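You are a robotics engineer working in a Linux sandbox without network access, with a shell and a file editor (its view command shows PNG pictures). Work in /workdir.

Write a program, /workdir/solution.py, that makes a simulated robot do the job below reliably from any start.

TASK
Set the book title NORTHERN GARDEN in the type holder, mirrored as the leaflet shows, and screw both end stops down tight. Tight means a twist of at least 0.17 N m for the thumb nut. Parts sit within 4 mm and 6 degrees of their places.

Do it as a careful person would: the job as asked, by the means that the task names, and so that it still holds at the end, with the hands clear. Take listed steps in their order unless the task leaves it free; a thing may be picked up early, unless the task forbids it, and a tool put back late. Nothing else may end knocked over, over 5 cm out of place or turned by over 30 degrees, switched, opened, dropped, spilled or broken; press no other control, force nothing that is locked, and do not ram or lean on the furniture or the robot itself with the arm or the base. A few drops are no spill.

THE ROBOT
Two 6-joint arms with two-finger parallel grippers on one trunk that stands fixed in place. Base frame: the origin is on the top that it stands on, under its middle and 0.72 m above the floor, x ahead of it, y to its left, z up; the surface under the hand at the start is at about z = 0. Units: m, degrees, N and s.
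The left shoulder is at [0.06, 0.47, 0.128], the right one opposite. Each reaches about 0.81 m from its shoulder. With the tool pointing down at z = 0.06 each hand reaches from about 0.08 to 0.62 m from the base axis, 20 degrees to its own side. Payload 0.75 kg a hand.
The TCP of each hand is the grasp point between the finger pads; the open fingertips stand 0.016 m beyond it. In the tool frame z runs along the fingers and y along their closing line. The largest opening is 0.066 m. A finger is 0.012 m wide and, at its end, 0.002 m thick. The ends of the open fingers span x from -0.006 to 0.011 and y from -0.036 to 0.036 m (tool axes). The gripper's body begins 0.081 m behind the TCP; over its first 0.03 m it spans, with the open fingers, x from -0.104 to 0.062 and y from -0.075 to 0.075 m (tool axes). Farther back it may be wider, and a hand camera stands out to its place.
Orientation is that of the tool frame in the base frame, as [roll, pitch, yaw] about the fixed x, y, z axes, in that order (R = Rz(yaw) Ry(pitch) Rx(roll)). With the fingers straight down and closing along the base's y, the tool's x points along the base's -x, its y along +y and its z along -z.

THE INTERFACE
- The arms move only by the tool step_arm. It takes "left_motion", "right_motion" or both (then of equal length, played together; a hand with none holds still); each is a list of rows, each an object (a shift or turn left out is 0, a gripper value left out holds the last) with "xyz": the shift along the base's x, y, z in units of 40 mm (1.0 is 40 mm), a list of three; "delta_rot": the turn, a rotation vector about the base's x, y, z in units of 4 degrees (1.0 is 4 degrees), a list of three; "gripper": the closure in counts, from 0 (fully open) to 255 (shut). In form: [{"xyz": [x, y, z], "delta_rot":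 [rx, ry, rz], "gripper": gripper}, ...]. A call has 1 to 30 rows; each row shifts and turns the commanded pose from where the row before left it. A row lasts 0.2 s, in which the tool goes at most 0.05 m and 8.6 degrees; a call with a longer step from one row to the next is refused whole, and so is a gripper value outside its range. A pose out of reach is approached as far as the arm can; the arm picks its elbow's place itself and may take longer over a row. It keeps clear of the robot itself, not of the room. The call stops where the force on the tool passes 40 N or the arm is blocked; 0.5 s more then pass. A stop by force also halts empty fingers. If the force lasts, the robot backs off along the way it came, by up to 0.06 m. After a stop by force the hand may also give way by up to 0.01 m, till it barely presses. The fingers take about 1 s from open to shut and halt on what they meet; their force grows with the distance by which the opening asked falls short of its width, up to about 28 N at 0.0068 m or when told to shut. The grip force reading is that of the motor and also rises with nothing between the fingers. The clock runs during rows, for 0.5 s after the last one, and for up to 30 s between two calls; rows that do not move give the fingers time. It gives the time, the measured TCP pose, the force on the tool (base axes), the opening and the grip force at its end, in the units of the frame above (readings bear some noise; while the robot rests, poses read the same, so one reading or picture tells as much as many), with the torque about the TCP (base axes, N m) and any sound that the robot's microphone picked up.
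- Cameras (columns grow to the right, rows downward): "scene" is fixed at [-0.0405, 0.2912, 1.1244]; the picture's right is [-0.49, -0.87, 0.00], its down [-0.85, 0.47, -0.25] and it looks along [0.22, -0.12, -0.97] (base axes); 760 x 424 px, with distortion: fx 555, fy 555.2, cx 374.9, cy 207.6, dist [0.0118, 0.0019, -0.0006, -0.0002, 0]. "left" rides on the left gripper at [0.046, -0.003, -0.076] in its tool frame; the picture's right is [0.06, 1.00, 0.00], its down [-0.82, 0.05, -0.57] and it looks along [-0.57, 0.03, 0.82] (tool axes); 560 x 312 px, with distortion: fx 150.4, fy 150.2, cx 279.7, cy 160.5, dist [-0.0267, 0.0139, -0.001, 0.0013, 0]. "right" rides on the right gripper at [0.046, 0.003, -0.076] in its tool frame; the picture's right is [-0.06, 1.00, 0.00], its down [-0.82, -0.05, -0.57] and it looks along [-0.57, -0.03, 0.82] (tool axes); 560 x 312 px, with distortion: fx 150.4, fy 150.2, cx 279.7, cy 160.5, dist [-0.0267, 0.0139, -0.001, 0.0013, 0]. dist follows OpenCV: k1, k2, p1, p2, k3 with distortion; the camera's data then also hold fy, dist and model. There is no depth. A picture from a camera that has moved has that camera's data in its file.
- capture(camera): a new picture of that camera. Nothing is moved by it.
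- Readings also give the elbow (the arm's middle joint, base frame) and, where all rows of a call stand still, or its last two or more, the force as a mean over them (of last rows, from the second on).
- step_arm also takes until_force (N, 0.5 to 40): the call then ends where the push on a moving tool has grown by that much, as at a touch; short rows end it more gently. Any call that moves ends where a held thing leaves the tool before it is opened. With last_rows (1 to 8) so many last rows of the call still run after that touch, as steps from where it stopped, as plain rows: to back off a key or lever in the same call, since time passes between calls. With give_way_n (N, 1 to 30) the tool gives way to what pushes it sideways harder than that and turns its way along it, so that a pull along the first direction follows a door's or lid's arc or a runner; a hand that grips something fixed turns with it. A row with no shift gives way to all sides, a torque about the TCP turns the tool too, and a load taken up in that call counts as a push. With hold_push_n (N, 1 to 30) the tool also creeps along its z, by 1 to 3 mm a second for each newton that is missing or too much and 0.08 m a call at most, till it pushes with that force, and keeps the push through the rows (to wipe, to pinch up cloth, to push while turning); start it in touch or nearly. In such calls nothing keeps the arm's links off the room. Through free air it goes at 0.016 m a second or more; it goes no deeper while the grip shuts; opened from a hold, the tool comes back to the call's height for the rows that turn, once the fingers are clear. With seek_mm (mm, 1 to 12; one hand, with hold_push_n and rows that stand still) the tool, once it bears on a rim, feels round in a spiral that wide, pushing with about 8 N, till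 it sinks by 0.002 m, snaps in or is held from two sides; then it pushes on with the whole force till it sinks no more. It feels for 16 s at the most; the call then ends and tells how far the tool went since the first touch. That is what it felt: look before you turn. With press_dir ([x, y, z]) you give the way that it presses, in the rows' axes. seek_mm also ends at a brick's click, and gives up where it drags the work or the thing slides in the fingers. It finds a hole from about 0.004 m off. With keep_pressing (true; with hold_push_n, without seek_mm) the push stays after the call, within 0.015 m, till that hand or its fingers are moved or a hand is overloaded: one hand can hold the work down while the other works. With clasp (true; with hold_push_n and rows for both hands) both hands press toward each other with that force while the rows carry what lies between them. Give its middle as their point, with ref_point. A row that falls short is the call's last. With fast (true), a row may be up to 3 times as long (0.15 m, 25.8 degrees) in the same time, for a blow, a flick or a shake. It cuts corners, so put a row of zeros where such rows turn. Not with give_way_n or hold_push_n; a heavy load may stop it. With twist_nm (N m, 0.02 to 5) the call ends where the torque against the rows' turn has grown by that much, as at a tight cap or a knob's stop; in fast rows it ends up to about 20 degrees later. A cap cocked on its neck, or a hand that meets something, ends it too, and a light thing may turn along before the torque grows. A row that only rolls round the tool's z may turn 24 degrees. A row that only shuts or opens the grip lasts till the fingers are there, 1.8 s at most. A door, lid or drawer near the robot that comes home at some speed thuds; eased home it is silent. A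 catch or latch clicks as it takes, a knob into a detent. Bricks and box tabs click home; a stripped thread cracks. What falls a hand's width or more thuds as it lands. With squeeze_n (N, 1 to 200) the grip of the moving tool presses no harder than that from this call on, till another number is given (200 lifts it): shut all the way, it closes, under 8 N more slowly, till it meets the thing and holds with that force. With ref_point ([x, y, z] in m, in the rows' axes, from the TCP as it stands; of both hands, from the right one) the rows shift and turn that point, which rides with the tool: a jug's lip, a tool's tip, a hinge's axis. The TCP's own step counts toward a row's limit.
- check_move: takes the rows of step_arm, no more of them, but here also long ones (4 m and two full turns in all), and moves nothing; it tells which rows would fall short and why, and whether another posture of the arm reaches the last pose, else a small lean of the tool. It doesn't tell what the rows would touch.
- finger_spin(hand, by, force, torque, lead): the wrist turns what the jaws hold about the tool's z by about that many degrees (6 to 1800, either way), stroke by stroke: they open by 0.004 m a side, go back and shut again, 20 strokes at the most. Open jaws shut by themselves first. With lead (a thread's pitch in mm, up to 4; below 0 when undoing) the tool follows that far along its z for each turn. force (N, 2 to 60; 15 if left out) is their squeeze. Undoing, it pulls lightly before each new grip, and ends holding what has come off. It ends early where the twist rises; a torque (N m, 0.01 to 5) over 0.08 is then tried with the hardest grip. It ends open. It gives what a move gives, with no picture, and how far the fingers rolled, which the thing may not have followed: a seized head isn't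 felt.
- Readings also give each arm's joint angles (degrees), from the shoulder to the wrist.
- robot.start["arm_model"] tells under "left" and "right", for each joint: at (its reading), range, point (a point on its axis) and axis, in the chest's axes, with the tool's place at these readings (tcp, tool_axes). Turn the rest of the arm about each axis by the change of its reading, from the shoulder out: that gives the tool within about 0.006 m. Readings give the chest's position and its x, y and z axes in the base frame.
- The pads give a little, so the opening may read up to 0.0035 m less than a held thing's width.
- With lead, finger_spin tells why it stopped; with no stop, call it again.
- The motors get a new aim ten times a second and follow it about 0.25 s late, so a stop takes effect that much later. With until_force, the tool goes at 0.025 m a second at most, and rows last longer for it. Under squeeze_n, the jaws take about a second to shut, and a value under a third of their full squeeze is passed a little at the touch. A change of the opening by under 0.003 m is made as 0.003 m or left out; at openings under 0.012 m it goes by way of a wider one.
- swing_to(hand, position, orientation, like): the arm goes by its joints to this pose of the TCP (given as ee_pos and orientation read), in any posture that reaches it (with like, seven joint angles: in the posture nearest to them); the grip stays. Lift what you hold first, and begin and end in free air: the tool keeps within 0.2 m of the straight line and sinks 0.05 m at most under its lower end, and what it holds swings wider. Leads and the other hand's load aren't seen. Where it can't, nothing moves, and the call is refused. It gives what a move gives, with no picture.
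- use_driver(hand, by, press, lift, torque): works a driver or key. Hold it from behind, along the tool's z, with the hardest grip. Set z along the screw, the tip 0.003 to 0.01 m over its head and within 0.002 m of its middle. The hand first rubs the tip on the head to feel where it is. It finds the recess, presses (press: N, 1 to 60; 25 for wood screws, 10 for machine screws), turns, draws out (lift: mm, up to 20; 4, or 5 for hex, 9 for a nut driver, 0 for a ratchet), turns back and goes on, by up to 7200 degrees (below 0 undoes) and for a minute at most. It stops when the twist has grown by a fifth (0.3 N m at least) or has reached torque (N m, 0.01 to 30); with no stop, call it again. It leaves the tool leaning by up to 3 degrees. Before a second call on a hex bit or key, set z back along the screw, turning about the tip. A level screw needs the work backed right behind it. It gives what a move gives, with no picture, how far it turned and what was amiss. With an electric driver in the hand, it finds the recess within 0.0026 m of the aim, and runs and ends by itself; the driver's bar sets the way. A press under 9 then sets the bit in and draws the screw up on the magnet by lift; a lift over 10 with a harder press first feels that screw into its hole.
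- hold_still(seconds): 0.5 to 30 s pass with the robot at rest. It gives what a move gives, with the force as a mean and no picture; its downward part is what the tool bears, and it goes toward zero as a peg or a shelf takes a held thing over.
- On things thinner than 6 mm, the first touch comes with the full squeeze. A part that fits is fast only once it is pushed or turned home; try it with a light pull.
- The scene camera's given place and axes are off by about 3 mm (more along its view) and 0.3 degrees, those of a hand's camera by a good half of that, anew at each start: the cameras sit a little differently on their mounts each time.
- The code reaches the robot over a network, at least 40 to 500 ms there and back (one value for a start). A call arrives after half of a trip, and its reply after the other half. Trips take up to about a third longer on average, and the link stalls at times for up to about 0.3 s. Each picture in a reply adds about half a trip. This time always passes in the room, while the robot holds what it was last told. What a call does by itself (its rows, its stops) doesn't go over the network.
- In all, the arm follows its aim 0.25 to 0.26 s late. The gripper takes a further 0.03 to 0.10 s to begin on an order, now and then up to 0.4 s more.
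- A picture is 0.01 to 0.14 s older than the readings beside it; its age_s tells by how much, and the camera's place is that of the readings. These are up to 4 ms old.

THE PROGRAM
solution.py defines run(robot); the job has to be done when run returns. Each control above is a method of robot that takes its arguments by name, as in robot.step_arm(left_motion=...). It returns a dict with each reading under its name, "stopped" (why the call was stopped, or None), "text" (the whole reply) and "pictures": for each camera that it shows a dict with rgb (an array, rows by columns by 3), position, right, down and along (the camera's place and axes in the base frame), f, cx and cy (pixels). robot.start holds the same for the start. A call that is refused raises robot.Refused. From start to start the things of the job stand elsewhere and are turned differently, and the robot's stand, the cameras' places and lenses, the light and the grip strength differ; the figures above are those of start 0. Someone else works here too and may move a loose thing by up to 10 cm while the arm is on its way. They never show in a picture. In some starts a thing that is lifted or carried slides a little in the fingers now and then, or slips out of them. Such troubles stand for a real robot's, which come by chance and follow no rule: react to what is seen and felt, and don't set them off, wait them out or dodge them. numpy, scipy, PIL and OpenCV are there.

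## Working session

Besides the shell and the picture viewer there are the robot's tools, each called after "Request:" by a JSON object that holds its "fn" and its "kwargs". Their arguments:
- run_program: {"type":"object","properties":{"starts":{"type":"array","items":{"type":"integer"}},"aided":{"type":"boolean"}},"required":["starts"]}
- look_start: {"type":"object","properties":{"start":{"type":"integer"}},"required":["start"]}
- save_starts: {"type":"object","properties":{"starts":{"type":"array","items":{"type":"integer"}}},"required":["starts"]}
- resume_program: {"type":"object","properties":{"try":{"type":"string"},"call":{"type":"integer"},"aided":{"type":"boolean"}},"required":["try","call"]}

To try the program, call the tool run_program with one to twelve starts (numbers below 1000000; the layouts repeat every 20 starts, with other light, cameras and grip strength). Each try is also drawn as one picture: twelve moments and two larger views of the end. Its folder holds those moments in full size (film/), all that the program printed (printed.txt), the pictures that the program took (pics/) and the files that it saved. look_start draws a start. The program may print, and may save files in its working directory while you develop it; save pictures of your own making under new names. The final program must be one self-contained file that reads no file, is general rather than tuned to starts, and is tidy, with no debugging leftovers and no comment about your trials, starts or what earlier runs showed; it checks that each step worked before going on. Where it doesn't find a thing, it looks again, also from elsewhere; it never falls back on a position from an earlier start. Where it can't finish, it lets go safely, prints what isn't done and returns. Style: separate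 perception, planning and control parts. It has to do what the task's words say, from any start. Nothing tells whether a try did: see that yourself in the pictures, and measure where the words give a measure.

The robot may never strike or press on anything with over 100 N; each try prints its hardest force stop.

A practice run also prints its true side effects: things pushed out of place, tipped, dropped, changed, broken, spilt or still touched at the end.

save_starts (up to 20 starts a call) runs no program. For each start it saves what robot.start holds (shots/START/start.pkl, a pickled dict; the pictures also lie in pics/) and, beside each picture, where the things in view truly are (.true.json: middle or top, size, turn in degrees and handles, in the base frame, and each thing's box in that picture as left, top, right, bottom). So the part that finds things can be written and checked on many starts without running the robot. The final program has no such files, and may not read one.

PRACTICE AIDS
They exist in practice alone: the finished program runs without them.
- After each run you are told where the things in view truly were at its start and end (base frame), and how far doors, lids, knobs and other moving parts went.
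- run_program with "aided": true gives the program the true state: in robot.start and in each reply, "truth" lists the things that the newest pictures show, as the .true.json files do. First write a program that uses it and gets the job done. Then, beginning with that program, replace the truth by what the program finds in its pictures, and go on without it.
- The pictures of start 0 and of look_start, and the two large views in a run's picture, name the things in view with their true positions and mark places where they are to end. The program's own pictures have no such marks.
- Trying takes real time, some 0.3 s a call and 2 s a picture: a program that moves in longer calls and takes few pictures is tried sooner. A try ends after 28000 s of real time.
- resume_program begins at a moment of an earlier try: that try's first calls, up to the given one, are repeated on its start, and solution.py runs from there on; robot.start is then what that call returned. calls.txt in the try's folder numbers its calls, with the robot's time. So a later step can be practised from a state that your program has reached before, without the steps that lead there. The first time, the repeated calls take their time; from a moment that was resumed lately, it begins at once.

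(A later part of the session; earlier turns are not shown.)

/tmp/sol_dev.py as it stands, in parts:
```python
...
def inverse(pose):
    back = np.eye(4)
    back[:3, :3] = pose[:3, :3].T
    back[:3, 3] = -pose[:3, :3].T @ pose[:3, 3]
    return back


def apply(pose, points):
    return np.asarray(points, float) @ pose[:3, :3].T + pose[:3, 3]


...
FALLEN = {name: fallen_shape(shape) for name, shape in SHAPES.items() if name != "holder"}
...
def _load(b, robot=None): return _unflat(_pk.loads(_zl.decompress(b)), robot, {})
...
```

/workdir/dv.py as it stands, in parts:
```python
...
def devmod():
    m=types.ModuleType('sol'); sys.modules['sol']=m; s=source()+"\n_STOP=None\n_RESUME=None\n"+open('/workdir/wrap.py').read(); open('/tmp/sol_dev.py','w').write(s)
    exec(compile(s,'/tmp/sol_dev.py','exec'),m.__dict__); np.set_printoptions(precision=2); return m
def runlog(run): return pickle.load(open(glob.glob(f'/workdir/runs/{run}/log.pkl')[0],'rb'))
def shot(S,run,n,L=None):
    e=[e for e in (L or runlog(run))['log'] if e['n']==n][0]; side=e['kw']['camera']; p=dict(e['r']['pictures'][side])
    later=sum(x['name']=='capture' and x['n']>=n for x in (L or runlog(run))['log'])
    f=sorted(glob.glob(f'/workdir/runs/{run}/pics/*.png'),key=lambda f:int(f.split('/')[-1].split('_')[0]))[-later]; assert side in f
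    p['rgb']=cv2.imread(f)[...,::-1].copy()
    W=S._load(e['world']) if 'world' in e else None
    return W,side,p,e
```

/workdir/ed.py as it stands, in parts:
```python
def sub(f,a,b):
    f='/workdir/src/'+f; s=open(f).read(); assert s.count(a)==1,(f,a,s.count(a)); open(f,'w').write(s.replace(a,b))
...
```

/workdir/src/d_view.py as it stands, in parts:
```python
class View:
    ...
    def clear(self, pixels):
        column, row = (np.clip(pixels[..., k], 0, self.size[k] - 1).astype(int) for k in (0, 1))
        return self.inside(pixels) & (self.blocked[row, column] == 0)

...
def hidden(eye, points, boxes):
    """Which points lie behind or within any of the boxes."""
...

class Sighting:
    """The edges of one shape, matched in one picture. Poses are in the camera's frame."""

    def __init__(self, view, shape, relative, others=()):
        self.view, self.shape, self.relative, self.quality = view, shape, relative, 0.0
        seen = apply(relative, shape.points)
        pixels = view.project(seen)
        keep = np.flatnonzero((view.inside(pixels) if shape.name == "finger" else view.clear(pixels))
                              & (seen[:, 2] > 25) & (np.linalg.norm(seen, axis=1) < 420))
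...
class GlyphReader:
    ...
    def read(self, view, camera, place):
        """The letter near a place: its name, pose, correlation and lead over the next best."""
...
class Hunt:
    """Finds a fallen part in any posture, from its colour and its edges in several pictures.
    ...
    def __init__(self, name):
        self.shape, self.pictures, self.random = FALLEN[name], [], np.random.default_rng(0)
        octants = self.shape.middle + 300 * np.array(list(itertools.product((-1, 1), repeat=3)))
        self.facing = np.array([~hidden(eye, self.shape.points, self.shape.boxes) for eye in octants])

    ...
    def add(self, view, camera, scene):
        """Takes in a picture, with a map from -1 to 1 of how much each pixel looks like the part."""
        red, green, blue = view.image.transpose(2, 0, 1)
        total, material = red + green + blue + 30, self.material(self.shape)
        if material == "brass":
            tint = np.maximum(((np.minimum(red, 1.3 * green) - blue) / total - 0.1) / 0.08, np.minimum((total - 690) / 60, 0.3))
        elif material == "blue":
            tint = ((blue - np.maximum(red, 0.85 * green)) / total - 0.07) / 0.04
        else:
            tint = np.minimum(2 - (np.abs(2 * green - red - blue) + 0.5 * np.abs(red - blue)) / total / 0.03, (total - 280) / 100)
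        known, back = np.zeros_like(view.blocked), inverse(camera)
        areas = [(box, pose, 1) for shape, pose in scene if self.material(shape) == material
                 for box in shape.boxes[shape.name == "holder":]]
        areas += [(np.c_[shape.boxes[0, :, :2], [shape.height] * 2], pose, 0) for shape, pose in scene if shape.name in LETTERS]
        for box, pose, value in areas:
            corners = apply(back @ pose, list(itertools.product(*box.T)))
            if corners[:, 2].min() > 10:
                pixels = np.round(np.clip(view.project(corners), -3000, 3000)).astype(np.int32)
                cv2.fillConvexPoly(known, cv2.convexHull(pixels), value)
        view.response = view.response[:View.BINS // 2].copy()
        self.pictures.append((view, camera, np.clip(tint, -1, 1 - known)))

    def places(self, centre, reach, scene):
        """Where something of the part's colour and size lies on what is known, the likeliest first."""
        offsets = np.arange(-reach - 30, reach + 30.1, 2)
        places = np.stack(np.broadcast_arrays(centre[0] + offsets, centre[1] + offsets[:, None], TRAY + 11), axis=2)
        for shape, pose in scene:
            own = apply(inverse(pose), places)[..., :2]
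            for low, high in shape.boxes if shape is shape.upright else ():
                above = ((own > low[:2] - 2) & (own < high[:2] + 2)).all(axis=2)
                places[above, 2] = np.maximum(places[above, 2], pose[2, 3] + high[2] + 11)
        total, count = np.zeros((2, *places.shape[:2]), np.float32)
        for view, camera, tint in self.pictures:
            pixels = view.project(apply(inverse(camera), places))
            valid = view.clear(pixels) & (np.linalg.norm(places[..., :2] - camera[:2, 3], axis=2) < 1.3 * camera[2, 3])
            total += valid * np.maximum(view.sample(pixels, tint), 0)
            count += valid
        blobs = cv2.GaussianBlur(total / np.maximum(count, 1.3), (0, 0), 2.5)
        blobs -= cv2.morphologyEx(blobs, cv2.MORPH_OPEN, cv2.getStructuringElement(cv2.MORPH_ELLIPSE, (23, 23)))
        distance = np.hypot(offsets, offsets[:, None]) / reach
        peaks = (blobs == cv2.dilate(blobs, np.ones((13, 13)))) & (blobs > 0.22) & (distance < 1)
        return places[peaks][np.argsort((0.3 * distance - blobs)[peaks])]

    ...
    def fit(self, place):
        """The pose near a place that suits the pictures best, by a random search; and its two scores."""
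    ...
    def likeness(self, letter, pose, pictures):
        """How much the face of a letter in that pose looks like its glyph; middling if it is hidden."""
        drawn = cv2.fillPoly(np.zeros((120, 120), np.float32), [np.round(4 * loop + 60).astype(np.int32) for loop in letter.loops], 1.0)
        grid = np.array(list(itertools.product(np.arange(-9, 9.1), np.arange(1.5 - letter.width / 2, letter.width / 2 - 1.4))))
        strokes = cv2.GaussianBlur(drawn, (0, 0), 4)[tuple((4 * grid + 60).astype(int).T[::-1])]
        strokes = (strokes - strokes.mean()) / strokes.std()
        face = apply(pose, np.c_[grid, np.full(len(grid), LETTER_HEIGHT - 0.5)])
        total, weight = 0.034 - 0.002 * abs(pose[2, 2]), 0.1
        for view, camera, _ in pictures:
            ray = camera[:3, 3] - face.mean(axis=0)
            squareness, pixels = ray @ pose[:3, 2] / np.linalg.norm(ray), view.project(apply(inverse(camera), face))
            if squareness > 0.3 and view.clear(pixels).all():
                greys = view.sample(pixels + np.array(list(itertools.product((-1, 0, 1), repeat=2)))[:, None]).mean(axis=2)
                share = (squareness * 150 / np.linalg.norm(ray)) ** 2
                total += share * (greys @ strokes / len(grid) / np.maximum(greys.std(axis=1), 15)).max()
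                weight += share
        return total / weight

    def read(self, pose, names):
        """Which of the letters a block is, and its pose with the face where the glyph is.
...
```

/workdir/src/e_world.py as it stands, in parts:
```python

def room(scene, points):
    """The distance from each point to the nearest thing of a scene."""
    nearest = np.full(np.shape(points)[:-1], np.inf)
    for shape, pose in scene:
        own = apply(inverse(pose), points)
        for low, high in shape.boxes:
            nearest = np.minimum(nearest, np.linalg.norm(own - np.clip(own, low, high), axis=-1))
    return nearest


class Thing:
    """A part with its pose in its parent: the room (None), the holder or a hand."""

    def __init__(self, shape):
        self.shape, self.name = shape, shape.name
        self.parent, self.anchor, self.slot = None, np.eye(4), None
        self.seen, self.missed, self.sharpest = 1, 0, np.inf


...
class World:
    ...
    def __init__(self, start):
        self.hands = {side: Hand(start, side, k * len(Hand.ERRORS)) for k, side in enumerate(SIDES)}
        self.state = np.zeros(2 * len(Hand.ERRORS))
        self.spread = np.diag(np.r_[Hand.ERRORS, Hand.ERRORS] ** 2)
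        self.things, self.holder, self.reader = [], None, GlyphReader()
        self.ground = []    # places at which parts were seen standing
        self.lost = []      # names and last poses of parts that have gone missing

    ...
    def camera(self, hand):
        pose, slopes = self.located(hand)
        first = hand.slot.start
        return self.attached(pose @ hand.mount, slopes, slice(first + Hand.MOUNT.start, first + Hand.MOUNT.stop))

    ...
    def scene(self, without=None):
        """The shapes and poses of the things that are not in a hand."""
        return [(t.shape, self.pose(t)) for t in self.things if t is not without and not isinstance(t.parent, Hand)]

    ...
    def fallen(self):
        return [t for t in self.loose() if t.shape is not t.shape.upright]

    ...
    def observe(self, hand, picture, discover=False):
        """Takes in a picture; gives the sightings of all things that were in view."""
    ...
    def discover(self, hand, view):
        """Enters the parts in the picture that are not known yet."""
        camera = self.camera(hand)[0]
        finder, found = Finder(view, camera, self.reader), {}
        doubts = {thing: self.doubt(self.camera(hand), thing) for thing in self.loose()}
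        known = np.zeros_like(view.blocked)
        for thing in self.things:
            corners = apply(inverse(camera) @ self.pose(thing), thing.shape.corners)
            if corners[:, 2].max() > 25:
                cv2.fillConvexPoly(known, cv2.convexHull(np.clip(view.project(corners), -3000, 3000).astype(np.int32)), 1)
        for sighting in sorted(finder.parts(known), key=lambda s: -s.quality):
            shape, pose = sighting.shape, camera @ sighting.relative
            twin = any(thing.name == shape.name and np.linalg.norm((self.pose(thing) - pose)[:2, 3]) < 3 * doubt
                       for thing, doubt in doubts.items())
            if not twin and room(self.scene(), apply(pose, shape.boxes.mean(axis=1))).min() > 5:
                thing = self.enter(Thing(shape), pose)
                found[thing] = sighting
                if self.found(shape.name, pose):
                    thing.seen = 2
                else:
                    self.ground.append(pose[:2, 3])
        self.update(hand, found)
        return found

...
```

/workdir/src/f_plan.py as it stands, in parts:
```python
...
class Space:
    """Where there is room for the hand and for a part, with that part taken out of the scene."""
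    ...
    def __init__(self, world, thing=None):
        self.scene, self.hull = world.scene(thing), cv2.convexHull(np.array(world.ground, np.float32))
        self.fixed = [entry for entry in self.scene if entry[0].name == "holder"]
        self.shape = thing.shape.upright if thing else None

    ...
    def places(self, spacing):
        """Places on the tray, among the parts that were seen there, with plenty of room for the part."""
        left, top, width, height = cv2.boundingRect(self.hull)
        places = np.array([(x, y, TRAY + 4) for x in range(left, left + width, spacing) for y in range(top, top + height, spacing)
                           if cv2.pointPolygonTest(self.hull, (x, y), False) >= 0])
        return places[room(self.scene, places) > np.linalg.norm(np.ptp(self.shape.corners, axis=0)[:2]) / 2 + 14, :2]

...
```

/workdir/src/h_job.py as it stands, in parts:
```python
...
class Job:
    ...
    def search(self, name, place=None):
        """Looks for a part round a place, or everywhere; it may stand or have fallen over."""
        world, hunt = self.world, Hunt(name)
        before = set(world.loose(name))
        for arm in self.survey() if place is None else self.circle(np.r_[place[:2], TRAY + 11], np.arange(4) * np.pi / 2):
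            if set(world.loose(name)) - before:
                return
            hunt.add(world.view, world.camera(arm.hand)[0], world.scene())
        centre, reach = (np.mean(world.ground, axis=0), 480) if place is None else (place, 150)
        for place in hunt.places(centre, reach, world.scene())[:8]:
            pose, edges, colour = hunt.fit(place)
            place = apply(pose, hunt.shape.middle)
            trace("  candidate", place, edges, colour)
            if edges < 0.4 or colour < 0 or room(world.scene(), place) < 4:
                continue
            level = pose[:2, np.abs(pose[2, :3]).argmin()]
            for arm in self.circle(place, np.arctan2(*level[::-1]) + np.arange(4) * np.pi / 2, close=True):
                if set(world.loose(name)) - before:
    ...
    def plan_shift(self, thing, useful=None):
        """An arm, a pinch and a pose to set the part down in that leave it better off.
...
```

View /workdir/v/a.png

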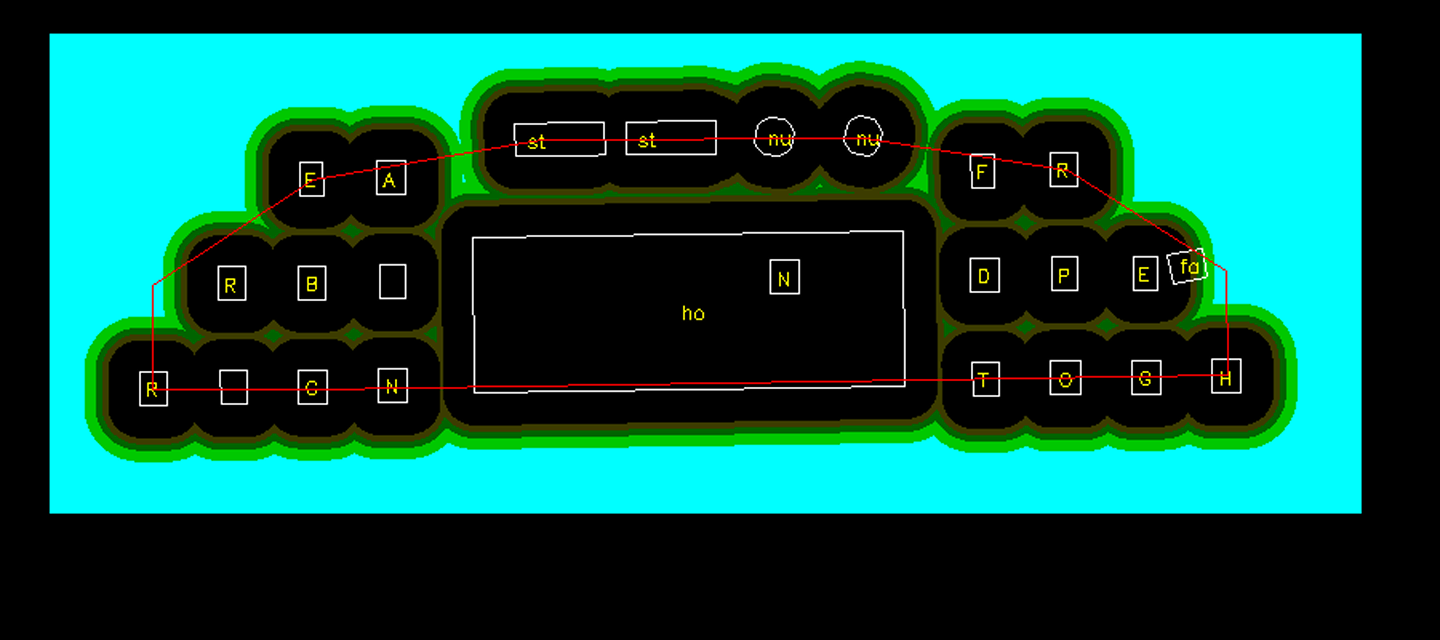

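```bash
cd /workdir; for f in runs/018_*/trace.txt runs/019_*/trace.txt; do echo -n "$f: "; grep -h "width" $f | awk '{printf "%s ", $3}'; echo; done; echo; for f in runs/018_*/trace.txt runs/019_*/trace.txt; do echo -n "${f:5:11}: "; grep -h "quality" $f | awk '{printf "%s ", $3}'; echo; done; grep -h " left \[" runs/018_*/trace.txt runs/019_*/trace.txt | grep -v -e --- | sed 's/.*left \[//; s/\].*//' | python -c "
import sys,numpy as np
a=np.array([l.split() for l in sys.stdin],float); print(len(a),np.abs(a).max(0),np.percentile(np.abs(a),95,axis=0))"; grep -A14 "nut \[" runs/019_start27/trace.txt | tail -32 | cut -c1-170
```

```text
runs/018_start20/trace.txt: 0.00 
runs/018_start21/trace.txt: 
runs/018_start22/trace.txt: 
runs/018_start23/trace.txt: 
runs/018_start24/trace.txt: 
runs/018_start25/trace.txt: 
runs/018_start26/trace.txt: 
runs/018_start27/trace.txt: 
runs/018_start28/trace.txt: 
runs/018_start29/trace.txt: 
runs/018_start30/trace.txt: 
runs/018_start31/trace.txt: 
runs/019_start27/trace.txt: 

018_start20: 0.93 0.97 0.93 
018_start21: 0.90 0.96 0.92 0.96 0.77 0.97 0.89 0.79 0.82 0.70 0.83 0.89 0.94 0.88 0.93 0.81 0.58 0.71 
018_start22: 0.81 0.97 0.93 0.97 0.71 0.91 0.95 0.88 0.78 0.79 
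018_start23: 0.84 0.95 0.93 0.97 0.74 0.93 0.94 0.86 0.64 0.83 0.87 0.92 0.93 0.93 0.94 0.77 0.64 0.56 
018_start24: 0.89 0.96 0.92 0.98 0.74 0.97 0.94 0.93 0.92 
018_start25: 0.92 0.97 0.94 0.96 0.84 0.98 0.93 0.90 0.70 0.86 0.88 0.92 0.96 0.92 0.92 0.84 0.66 0.54 
018_start26: 0.88 0.96 0.91 0.96 0.74 0.96 0.93 0.88 0.77 0.80 0.85 0.92 0.96 0.93 0.93 0.79 0.58 0.59 
018_start27: 0.87 0.97 0.96 0.97 0.62 0.96 0.96 0.93 0.85 0.88 0.88 0.91 0.89 0.94 0.90 0.77 0.66 0.57 
018_start28: 0.89 0.96 0.92 0.96 0.74 0.99 0.95 0.91 0.90 0.86 0.95 0.91 0.95 0.91 0.93 0.83 0.63 0.57 
018_start29: 0.83 0.97 0.92 0.96 0.71 0.95 0.92 0.88 0.66 0.82 
018_start30: 0.90 0.97 0.97 0.96 0.64 0.95 0.96 0.95 0.89 
018_start31: 0.81 0.96 0.95 0.97 0.75 0.95 0.96 0.91 0.85 0.80 0.86 0.90 0.95 0.92 0.92 0.64 0.73 0.66 
019_start27: 
167 [1.2 2.3 1.  0.  0.  1.6] [0.8  1.2  0.4  0.   0.   0.87]
[566]     1 [-1.8 -0.5  1.1 -0.4  0.6] [ 0.7  0.6 -1.3] 0.08 23.40
[572]     2 [-0.4 -0.4  1.8 -0.2  1.1] [ 0.3 -2.9 -0.2] 0.09 23.80
[574]   nut [ -20.2 -113.1   23.5] 0.86 0.48 [220.5  13.3]
[578]     3 [-2.  -0.1 -0.9 -1.   0.6] [ 0.3  0.1 -0.8] 0.06 23.10
[580]     4 [-1.8 -0.2 -0.8 -1.   0.8] [0.8 2.5 0.1] 0.03 23.40
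[582]     5 [-1.1 -0.2 -0.3 -1.1  0.8] [-0.4  0.3  0.3] 0.02 23.80
[584]   nut [ -20.2 -113.1   22.9] 0.87 0.55 [219.8  13.2]
[585]     6 [-1.1  0.  -0.1 -1.1  0.8] [ 0.  -0.8 -2.5] 0.02 23.40
[589]     7 [-0.9  0.   0.6 -0.9  0.8] [-0.2 -0.3 -5.2] 0.01 23.40
[592]     8 [-2.7 -0.3 -0.4 -1.   0.5] [ 1.   3.3 -2.5] 0.02 23.80
[594]   nut [ -20.1 -113.1   21.8] 0.90 0.54 [219.4  12.6]
[596]     9 [-1.5  0.1 -0.2 -1.7  0.5] [-0.5 -1.4 -1.9] 0.07 23.40
[598]     10 [-1.5 -0.1  0.9 -1.6  0.4] [0.1 2.3 0.2] 0.01 23.40
[601]     11 [-1.4 -0.   0.4 -1.3  0.8] [ 1.9  5.5 -3.4] 0.00 23.80
[603]   nut [ -19.9 -113.1   20.8] 0.87 0.53 [218.4  11.9]
[605]     12 [-2.1  0.6  0.2 -1.6  0.2] [-0.1  0.7 -6.7] 0.07 23.10
[607]     13 [-2.2  0.6 -0.  -1.4  0.1] [ 0.2  2.7 -4.6] 0.04 23.40
[609]     14 [-3.6  0.4 -0.1 -1.3 -0.1] [-0.9  2.2 -7. ] 0.03 23.40
[611]   nut [ -19.9 -113.1   20. ] 0.85 0.57 [218.   10.3]
[612]     15 [-0.8  0.5  0.2 -1.4 -0.3] [-0.5 -0.2 -7.7] 0.10 23.80
[617]     16 [-1.3  0.5 -1.2 -1.3  0.5] [-0.4  0.9 -0.8] 0.05 23.10
[623]     17 [-1.5  0.2  0.2 -1.8  0.3] [ 2.1  8.4 -0.2] 0.07 23.40
[625]   nut [ -19.8 -113.2   19.1] 0.80 0.50 [217.5   9.5]
[627]     18 [-0.5  0.3  0.4 -2.2  0.2] [ 1.9  3.1 -7.4] 0.05 23.80
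[629]     19 [-0.1  0.1  0.8 -2.2  0.2] [ 1.2  0.4 -5. ] 0.04 23.80
[631]     20 [-0.3  0.   1.3 -2.1  0.1] [ 0.2  1.9 -1.4] 0.04 23.10
[633]   nut [ -19.8 -113.2   18.5] 0.79 0.53 [216.9   9.1]
[636]     21 [ 0.4  1.   0.1 -1.2 -0. ] [-1.7 -2.1 -0.4] -0.17 23.40  the torque grew by the amount asked; th
[637]     twist 0.20
[640]     twist 0.30 0.25 0.22
[643]     twist 0.31 0.31 0.16
[646]     twist 0.38 0.30 0.27
```

```bash
cd /workdir; for f in runs/018_*/trace.txt; do echo -n "${f:5:11}: "; grep -h " grasp \[" $f | awk '{printf "%s ", $NF}'; echo; done; python - <<'E'
from dv import *
L=runlog('019_start27'); print({e['r'].get('stopped') for e in L['log']})
L=runlog('018_start24'); print({e['r'].get('stopped') for e in L['log']})
E
```

```text
018_start20: ] 0.4] 0.4] -0.7] 
018_start21: 0.2] -0.2] ] ] 0.1] 0.1] 0.4] 0.3] ] 0.3] ] 0.2] -0.1] -0.2] 0.1] 0.1] ] ] ] 
018_start22: 0.1] 0.1] 0.4] 0.1] 0.4] -0.1] -0.1] -0.3] -0.3] ] ] 
018_start23: -0.2] -0.3] -0.1] 0.1] 0.4] 0.3] ] 0.3] 0.1] 0.4] -0.1] -0.2] -0.2] ] -0.1] -0.1] ] -0.1] 0.1] -0.2] 
018_start24: ] -0.2] 0.3] ] 0.1] 0.4] -0.2] 0.1] -0.3] 0.1] 
018_start25: 0.3] 0.1] 0.1] -0.5] ] ] 0.2] 0.1] -0.3] ] -0.1] 0.1] -0.2] -0.1] 0.3] ] 0.2] 0.3] -0.1] 
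018_start26: 0.3] 0.1] -0.2] 0.1] -0.1] 0.3] -0.4] -0.1] 0.2] 0.2] -0.1] ] -0.2] -0.2] 0.1] -0.3] ] -0.1] 0.1] -0.4] 
018_start27: -0.3] ] -0.3] -0.1] 0.3] 0.2] -0.3] -0.2] -0.2] 0.1] 0.1] 0.1] ] -0.2] -0.1] -0.2] 0.3] ] -0.2] ] 
018_start28: -0.1] 0.1] -0.1] -0.2] 0.1] 0.2] 0.2] ] -0.3] 0.1] 0.1] -0.2] -0.1] 0.1] 0.1] ] ] -0.2] -0.1] 0.6] 
018_start29: ] 0.2] -0.1] 0.4] 0.2] 0.1] ] -0.3] 0.3] 0.2] -0.1] 
018_start30: 0.1] -0.1] 0.1] 0.2] -0.1] -0.3] -0.2] -0.1] 0.1] ] 
018_start31: 0.2] 0.1] -0.4] 0.3] -0.3] -0.2] ] -0.4] 0.1] -0.3] 0.1] ] -0.3] -0.2] 0.3] -0.1] 0.1] ] -0.2] -0.2] 
{None, 'stopped in row 8 (right hand): the torque grew by the amount asked; the commanded pose is now the measured one', 'stopped in row 4 (left hand): the torque grew by the amount asked; the commanded pose is now the measured one'}
{None, 'stopped in row 5 (right hand): the held thing left the tool; the commanded pose is now the measured one'}
```

```bash
cd /workdir; python - <<'E'
from dv import *
for s in range(20,32):
    L=runlog(f'018_start{s}'); out=[]
    for e in L['log']:
        for k,rows in e['kw'].items():
            if k.endswith('_motion') and rows[0].get('gripper')==255 and len(rows)==3:
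                r=e['r']; sd=k[:-7]; out.append(f"{sd[0]}{1000*r[sd+'_grip_width']:.1f}")
    print(s,' '.join(out), r[sd+'_finger_force'])
E
```

```text
20 r20.4 r20.4 l20.0 r0.0 26.0
21 r20.1 r20.2 l20.1 r20.1 r20.1 r20.1 l20.1 l20.1 l19.9 l20.1 l20.1 r20.1 r20.1 l20.2 r20.2 l19.9 l19.2 r19.2 l23.8 33.4
22 r20.0 r20.0 l20.0 r20.0 r20.0 r20.0 l20.0 l20.0 l20.0 l20.0 l20.0 32.4
23 r20.4 r20.4 l20.4 r20.4 r20.4 r20.4 l20.4 l20.4 l20.2 l20.4 l20.4 r20.4 r20.4 l20.4 r20.4 l20.2 l19.3 r19.3 r19.3 l23.9 20.4
24 r20.2 l20.2 r20.4 l20.2 r20.2 r20.2 r20.2 l20.2 l20.2 l20.1 22.2
25 r20.3 r20.3 l20.3 r20.3 r20.3 r20.3 l20.3 l20.3 l20.0 l20.3 l20.3 r20.3 r20.3 l20.3 r20.3 l20.0 l19.4 r19.4 l24.1 21.0
26 r20.3 r20.3 l20.3 r20.2 r20.3 r20.2 l20.3 l20.3 l20.2 l20.3 l20.2 r20.3 r20.3 l20.3 r20.3 l20.2 l19.4 r19.4 r24.1 l24.1 23.8
27 r20.3 r20.3 l20.3 r19.9 r20.3 r19.9 l20.3 l20.3 l19.9 l20.3 l19.9 r20.3 r20.3 l20.3 r20.3 l19.9 l19.2 r19.2 r23.8 l23.8 29.6
28 r20.3 r20.5 l20.3 r20.3 r20.3 r20.3 l20.3 l20.3 l20.0 l20.3 l20.3 l20.3 r20.3 r20.3 l20.3 r20.3 l20.0 l19.4 r19.4 l23.8 21.8
29 r20.1 r20.1 l20.1 r20.1 r20.1 r20.1 l20.1 l20.1 l19.8 l20.1 l20.1 33.3
30 r20.2 l20.2 r20.2 l20.2 r20.2 r20.4 r20.2 l20.2 l20.2 l20.0 29.2
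31 r20.2 r20.2 l20.2 r20.2 r20.2 r20.2 l20.2 l20.2 l20.1 l20.2 l20.2 r20.2 r20.2 l20.2 r20.2 l20.1 l19.4 r19.4 r24.0 l24.0 23.8
```

```bash
cd /workdir; cp -r src src_021; cat > e1.py <<'E'
from ed import *
# --- hidden faces
sub('d_view.py','''        self.shape, self.pictures, self.random = FALLEN[name], [], np.random.default_rng(0)
''','''        self.shape, self.pictures, self.scene, self.random = FALLEN[name], [], [], np.random.default_rng(0)
''')
sub('d_view.py','''        known, back = np.zeros_like(view.blocked), inverse(camera)
''','''        known, back, self.scene = np.zeros_like(view.blocked), inverse(camera), scene
''')
sub('d_view.py','''    def places(self, centre, reach, scene):''','''    def places(self, centre, reach):''')
sub('d_view.py','''        for shape, pose in scene:
            own = apply(inverse(pose), places)[..., :2]''','''        for shape, pose in self.scene:
            own = apply(inverse(pose), places)[..., :2]''')
sub('d_view.py','''        total, weight = 0.034 - 0.002 * abs(pose[2, 2]), 0.1
''','''        near = [(shape, inverse(other)) for shape, other in self.scene if room([(shape, other)], face[0]) < 60]
        total, weight = 0.034 - 0.004 * abs(pose[2, 2]), 0.1
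''')
sub('d_view.py','''            if squareness > 0.3 and view.clear(pixels).all():
''','''            covered = sum(hidden(apply(back, camera[:3, 3]), apply(back, face), shape.boxes).mean() for shape, back in near)
            if squareness > 0.3 and covered < 0.2 and view.clear(pixels).all():
''')
s=open('/workdir/src/e_world.py').read(); i=s.index('def room('); j=s.index('class Thing'); room=s[i:j]
sub('e_world.py',room,'')
sub('d_view.py','class Sighting:',room+'class Sighting:')
sub('h_job.py','hunt.places(centre, reach, world.scene())','hunt.places(centre, reach)')
# --- tray
sub('e_world.py','''        self.ground = []    # places at which parts were seen standing
''','''        self.ground = []    # places at which parts stood at first
''')
sub('e_world.py','''                    thing.seen = 2
                else:
                    self.ground.append(pose[:2, 3])
''','''                    thing.seen = 2
''')
sub('f_plan.py','''cv2.convexHull(np.array(world.ground, np.float32))''','''cv2.boxPoints(cv2.minAreaRect(np.array(world.ground, np.float32)))''')
E
PYTHONPATH=. python e1.py; sed -n '/^    def plan_shift/,/^    # ---/p' src/h_job.py >/dev/null; cat > t1.py <<'E'
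from dv import *
S=devmod(); L=runlog('021_start24')
n,ck=L['ck'][1]
J=S._load(ck); W=J.world
t=W.fallen()[0]; sp=S.Space(W,t); print(len(sp.places(20)))
t0=time.time(); p=J.plan_shift(t); print(time.time()-t0,S._TR)
h=S.Hunt('N')
for n in (47,49,51,53,55,57,59,61):
    W,side,p,e=shot(S,'021_start24',n,L); hand=W.hands[side]; W.observe(hand,p,True); h.add(W.view,W.camera(hand)[0],W.scene())
pose,e,c=h.fit(np.array([254,-292,17.])); print(e,c); h.read(pose,{'N'}); print(S._TR[-1])
E
export OMP_NUM_THREADS=1 OPENBLAS_NUM_THREADS=1; python t1.py
```

```text
20
0.19325685501098633 ['[0] --- shift fallen N right [ 254.05 -292.52   26.68] rank 1 pitch -25.00 42.00 62.22 open 18.10 34.10 to [ 274. -298.] -135']
0.682817445257575 0.571705679098765
[0]    faces 0.67N[-0.2  1.   0. ] 0.62N[-0.2  1.   0. ] 0.60N[-0.  0. -1.] 0.59N[-0.  0. -1.] 0.56N[ 0.2 -1.  -0. ]
```

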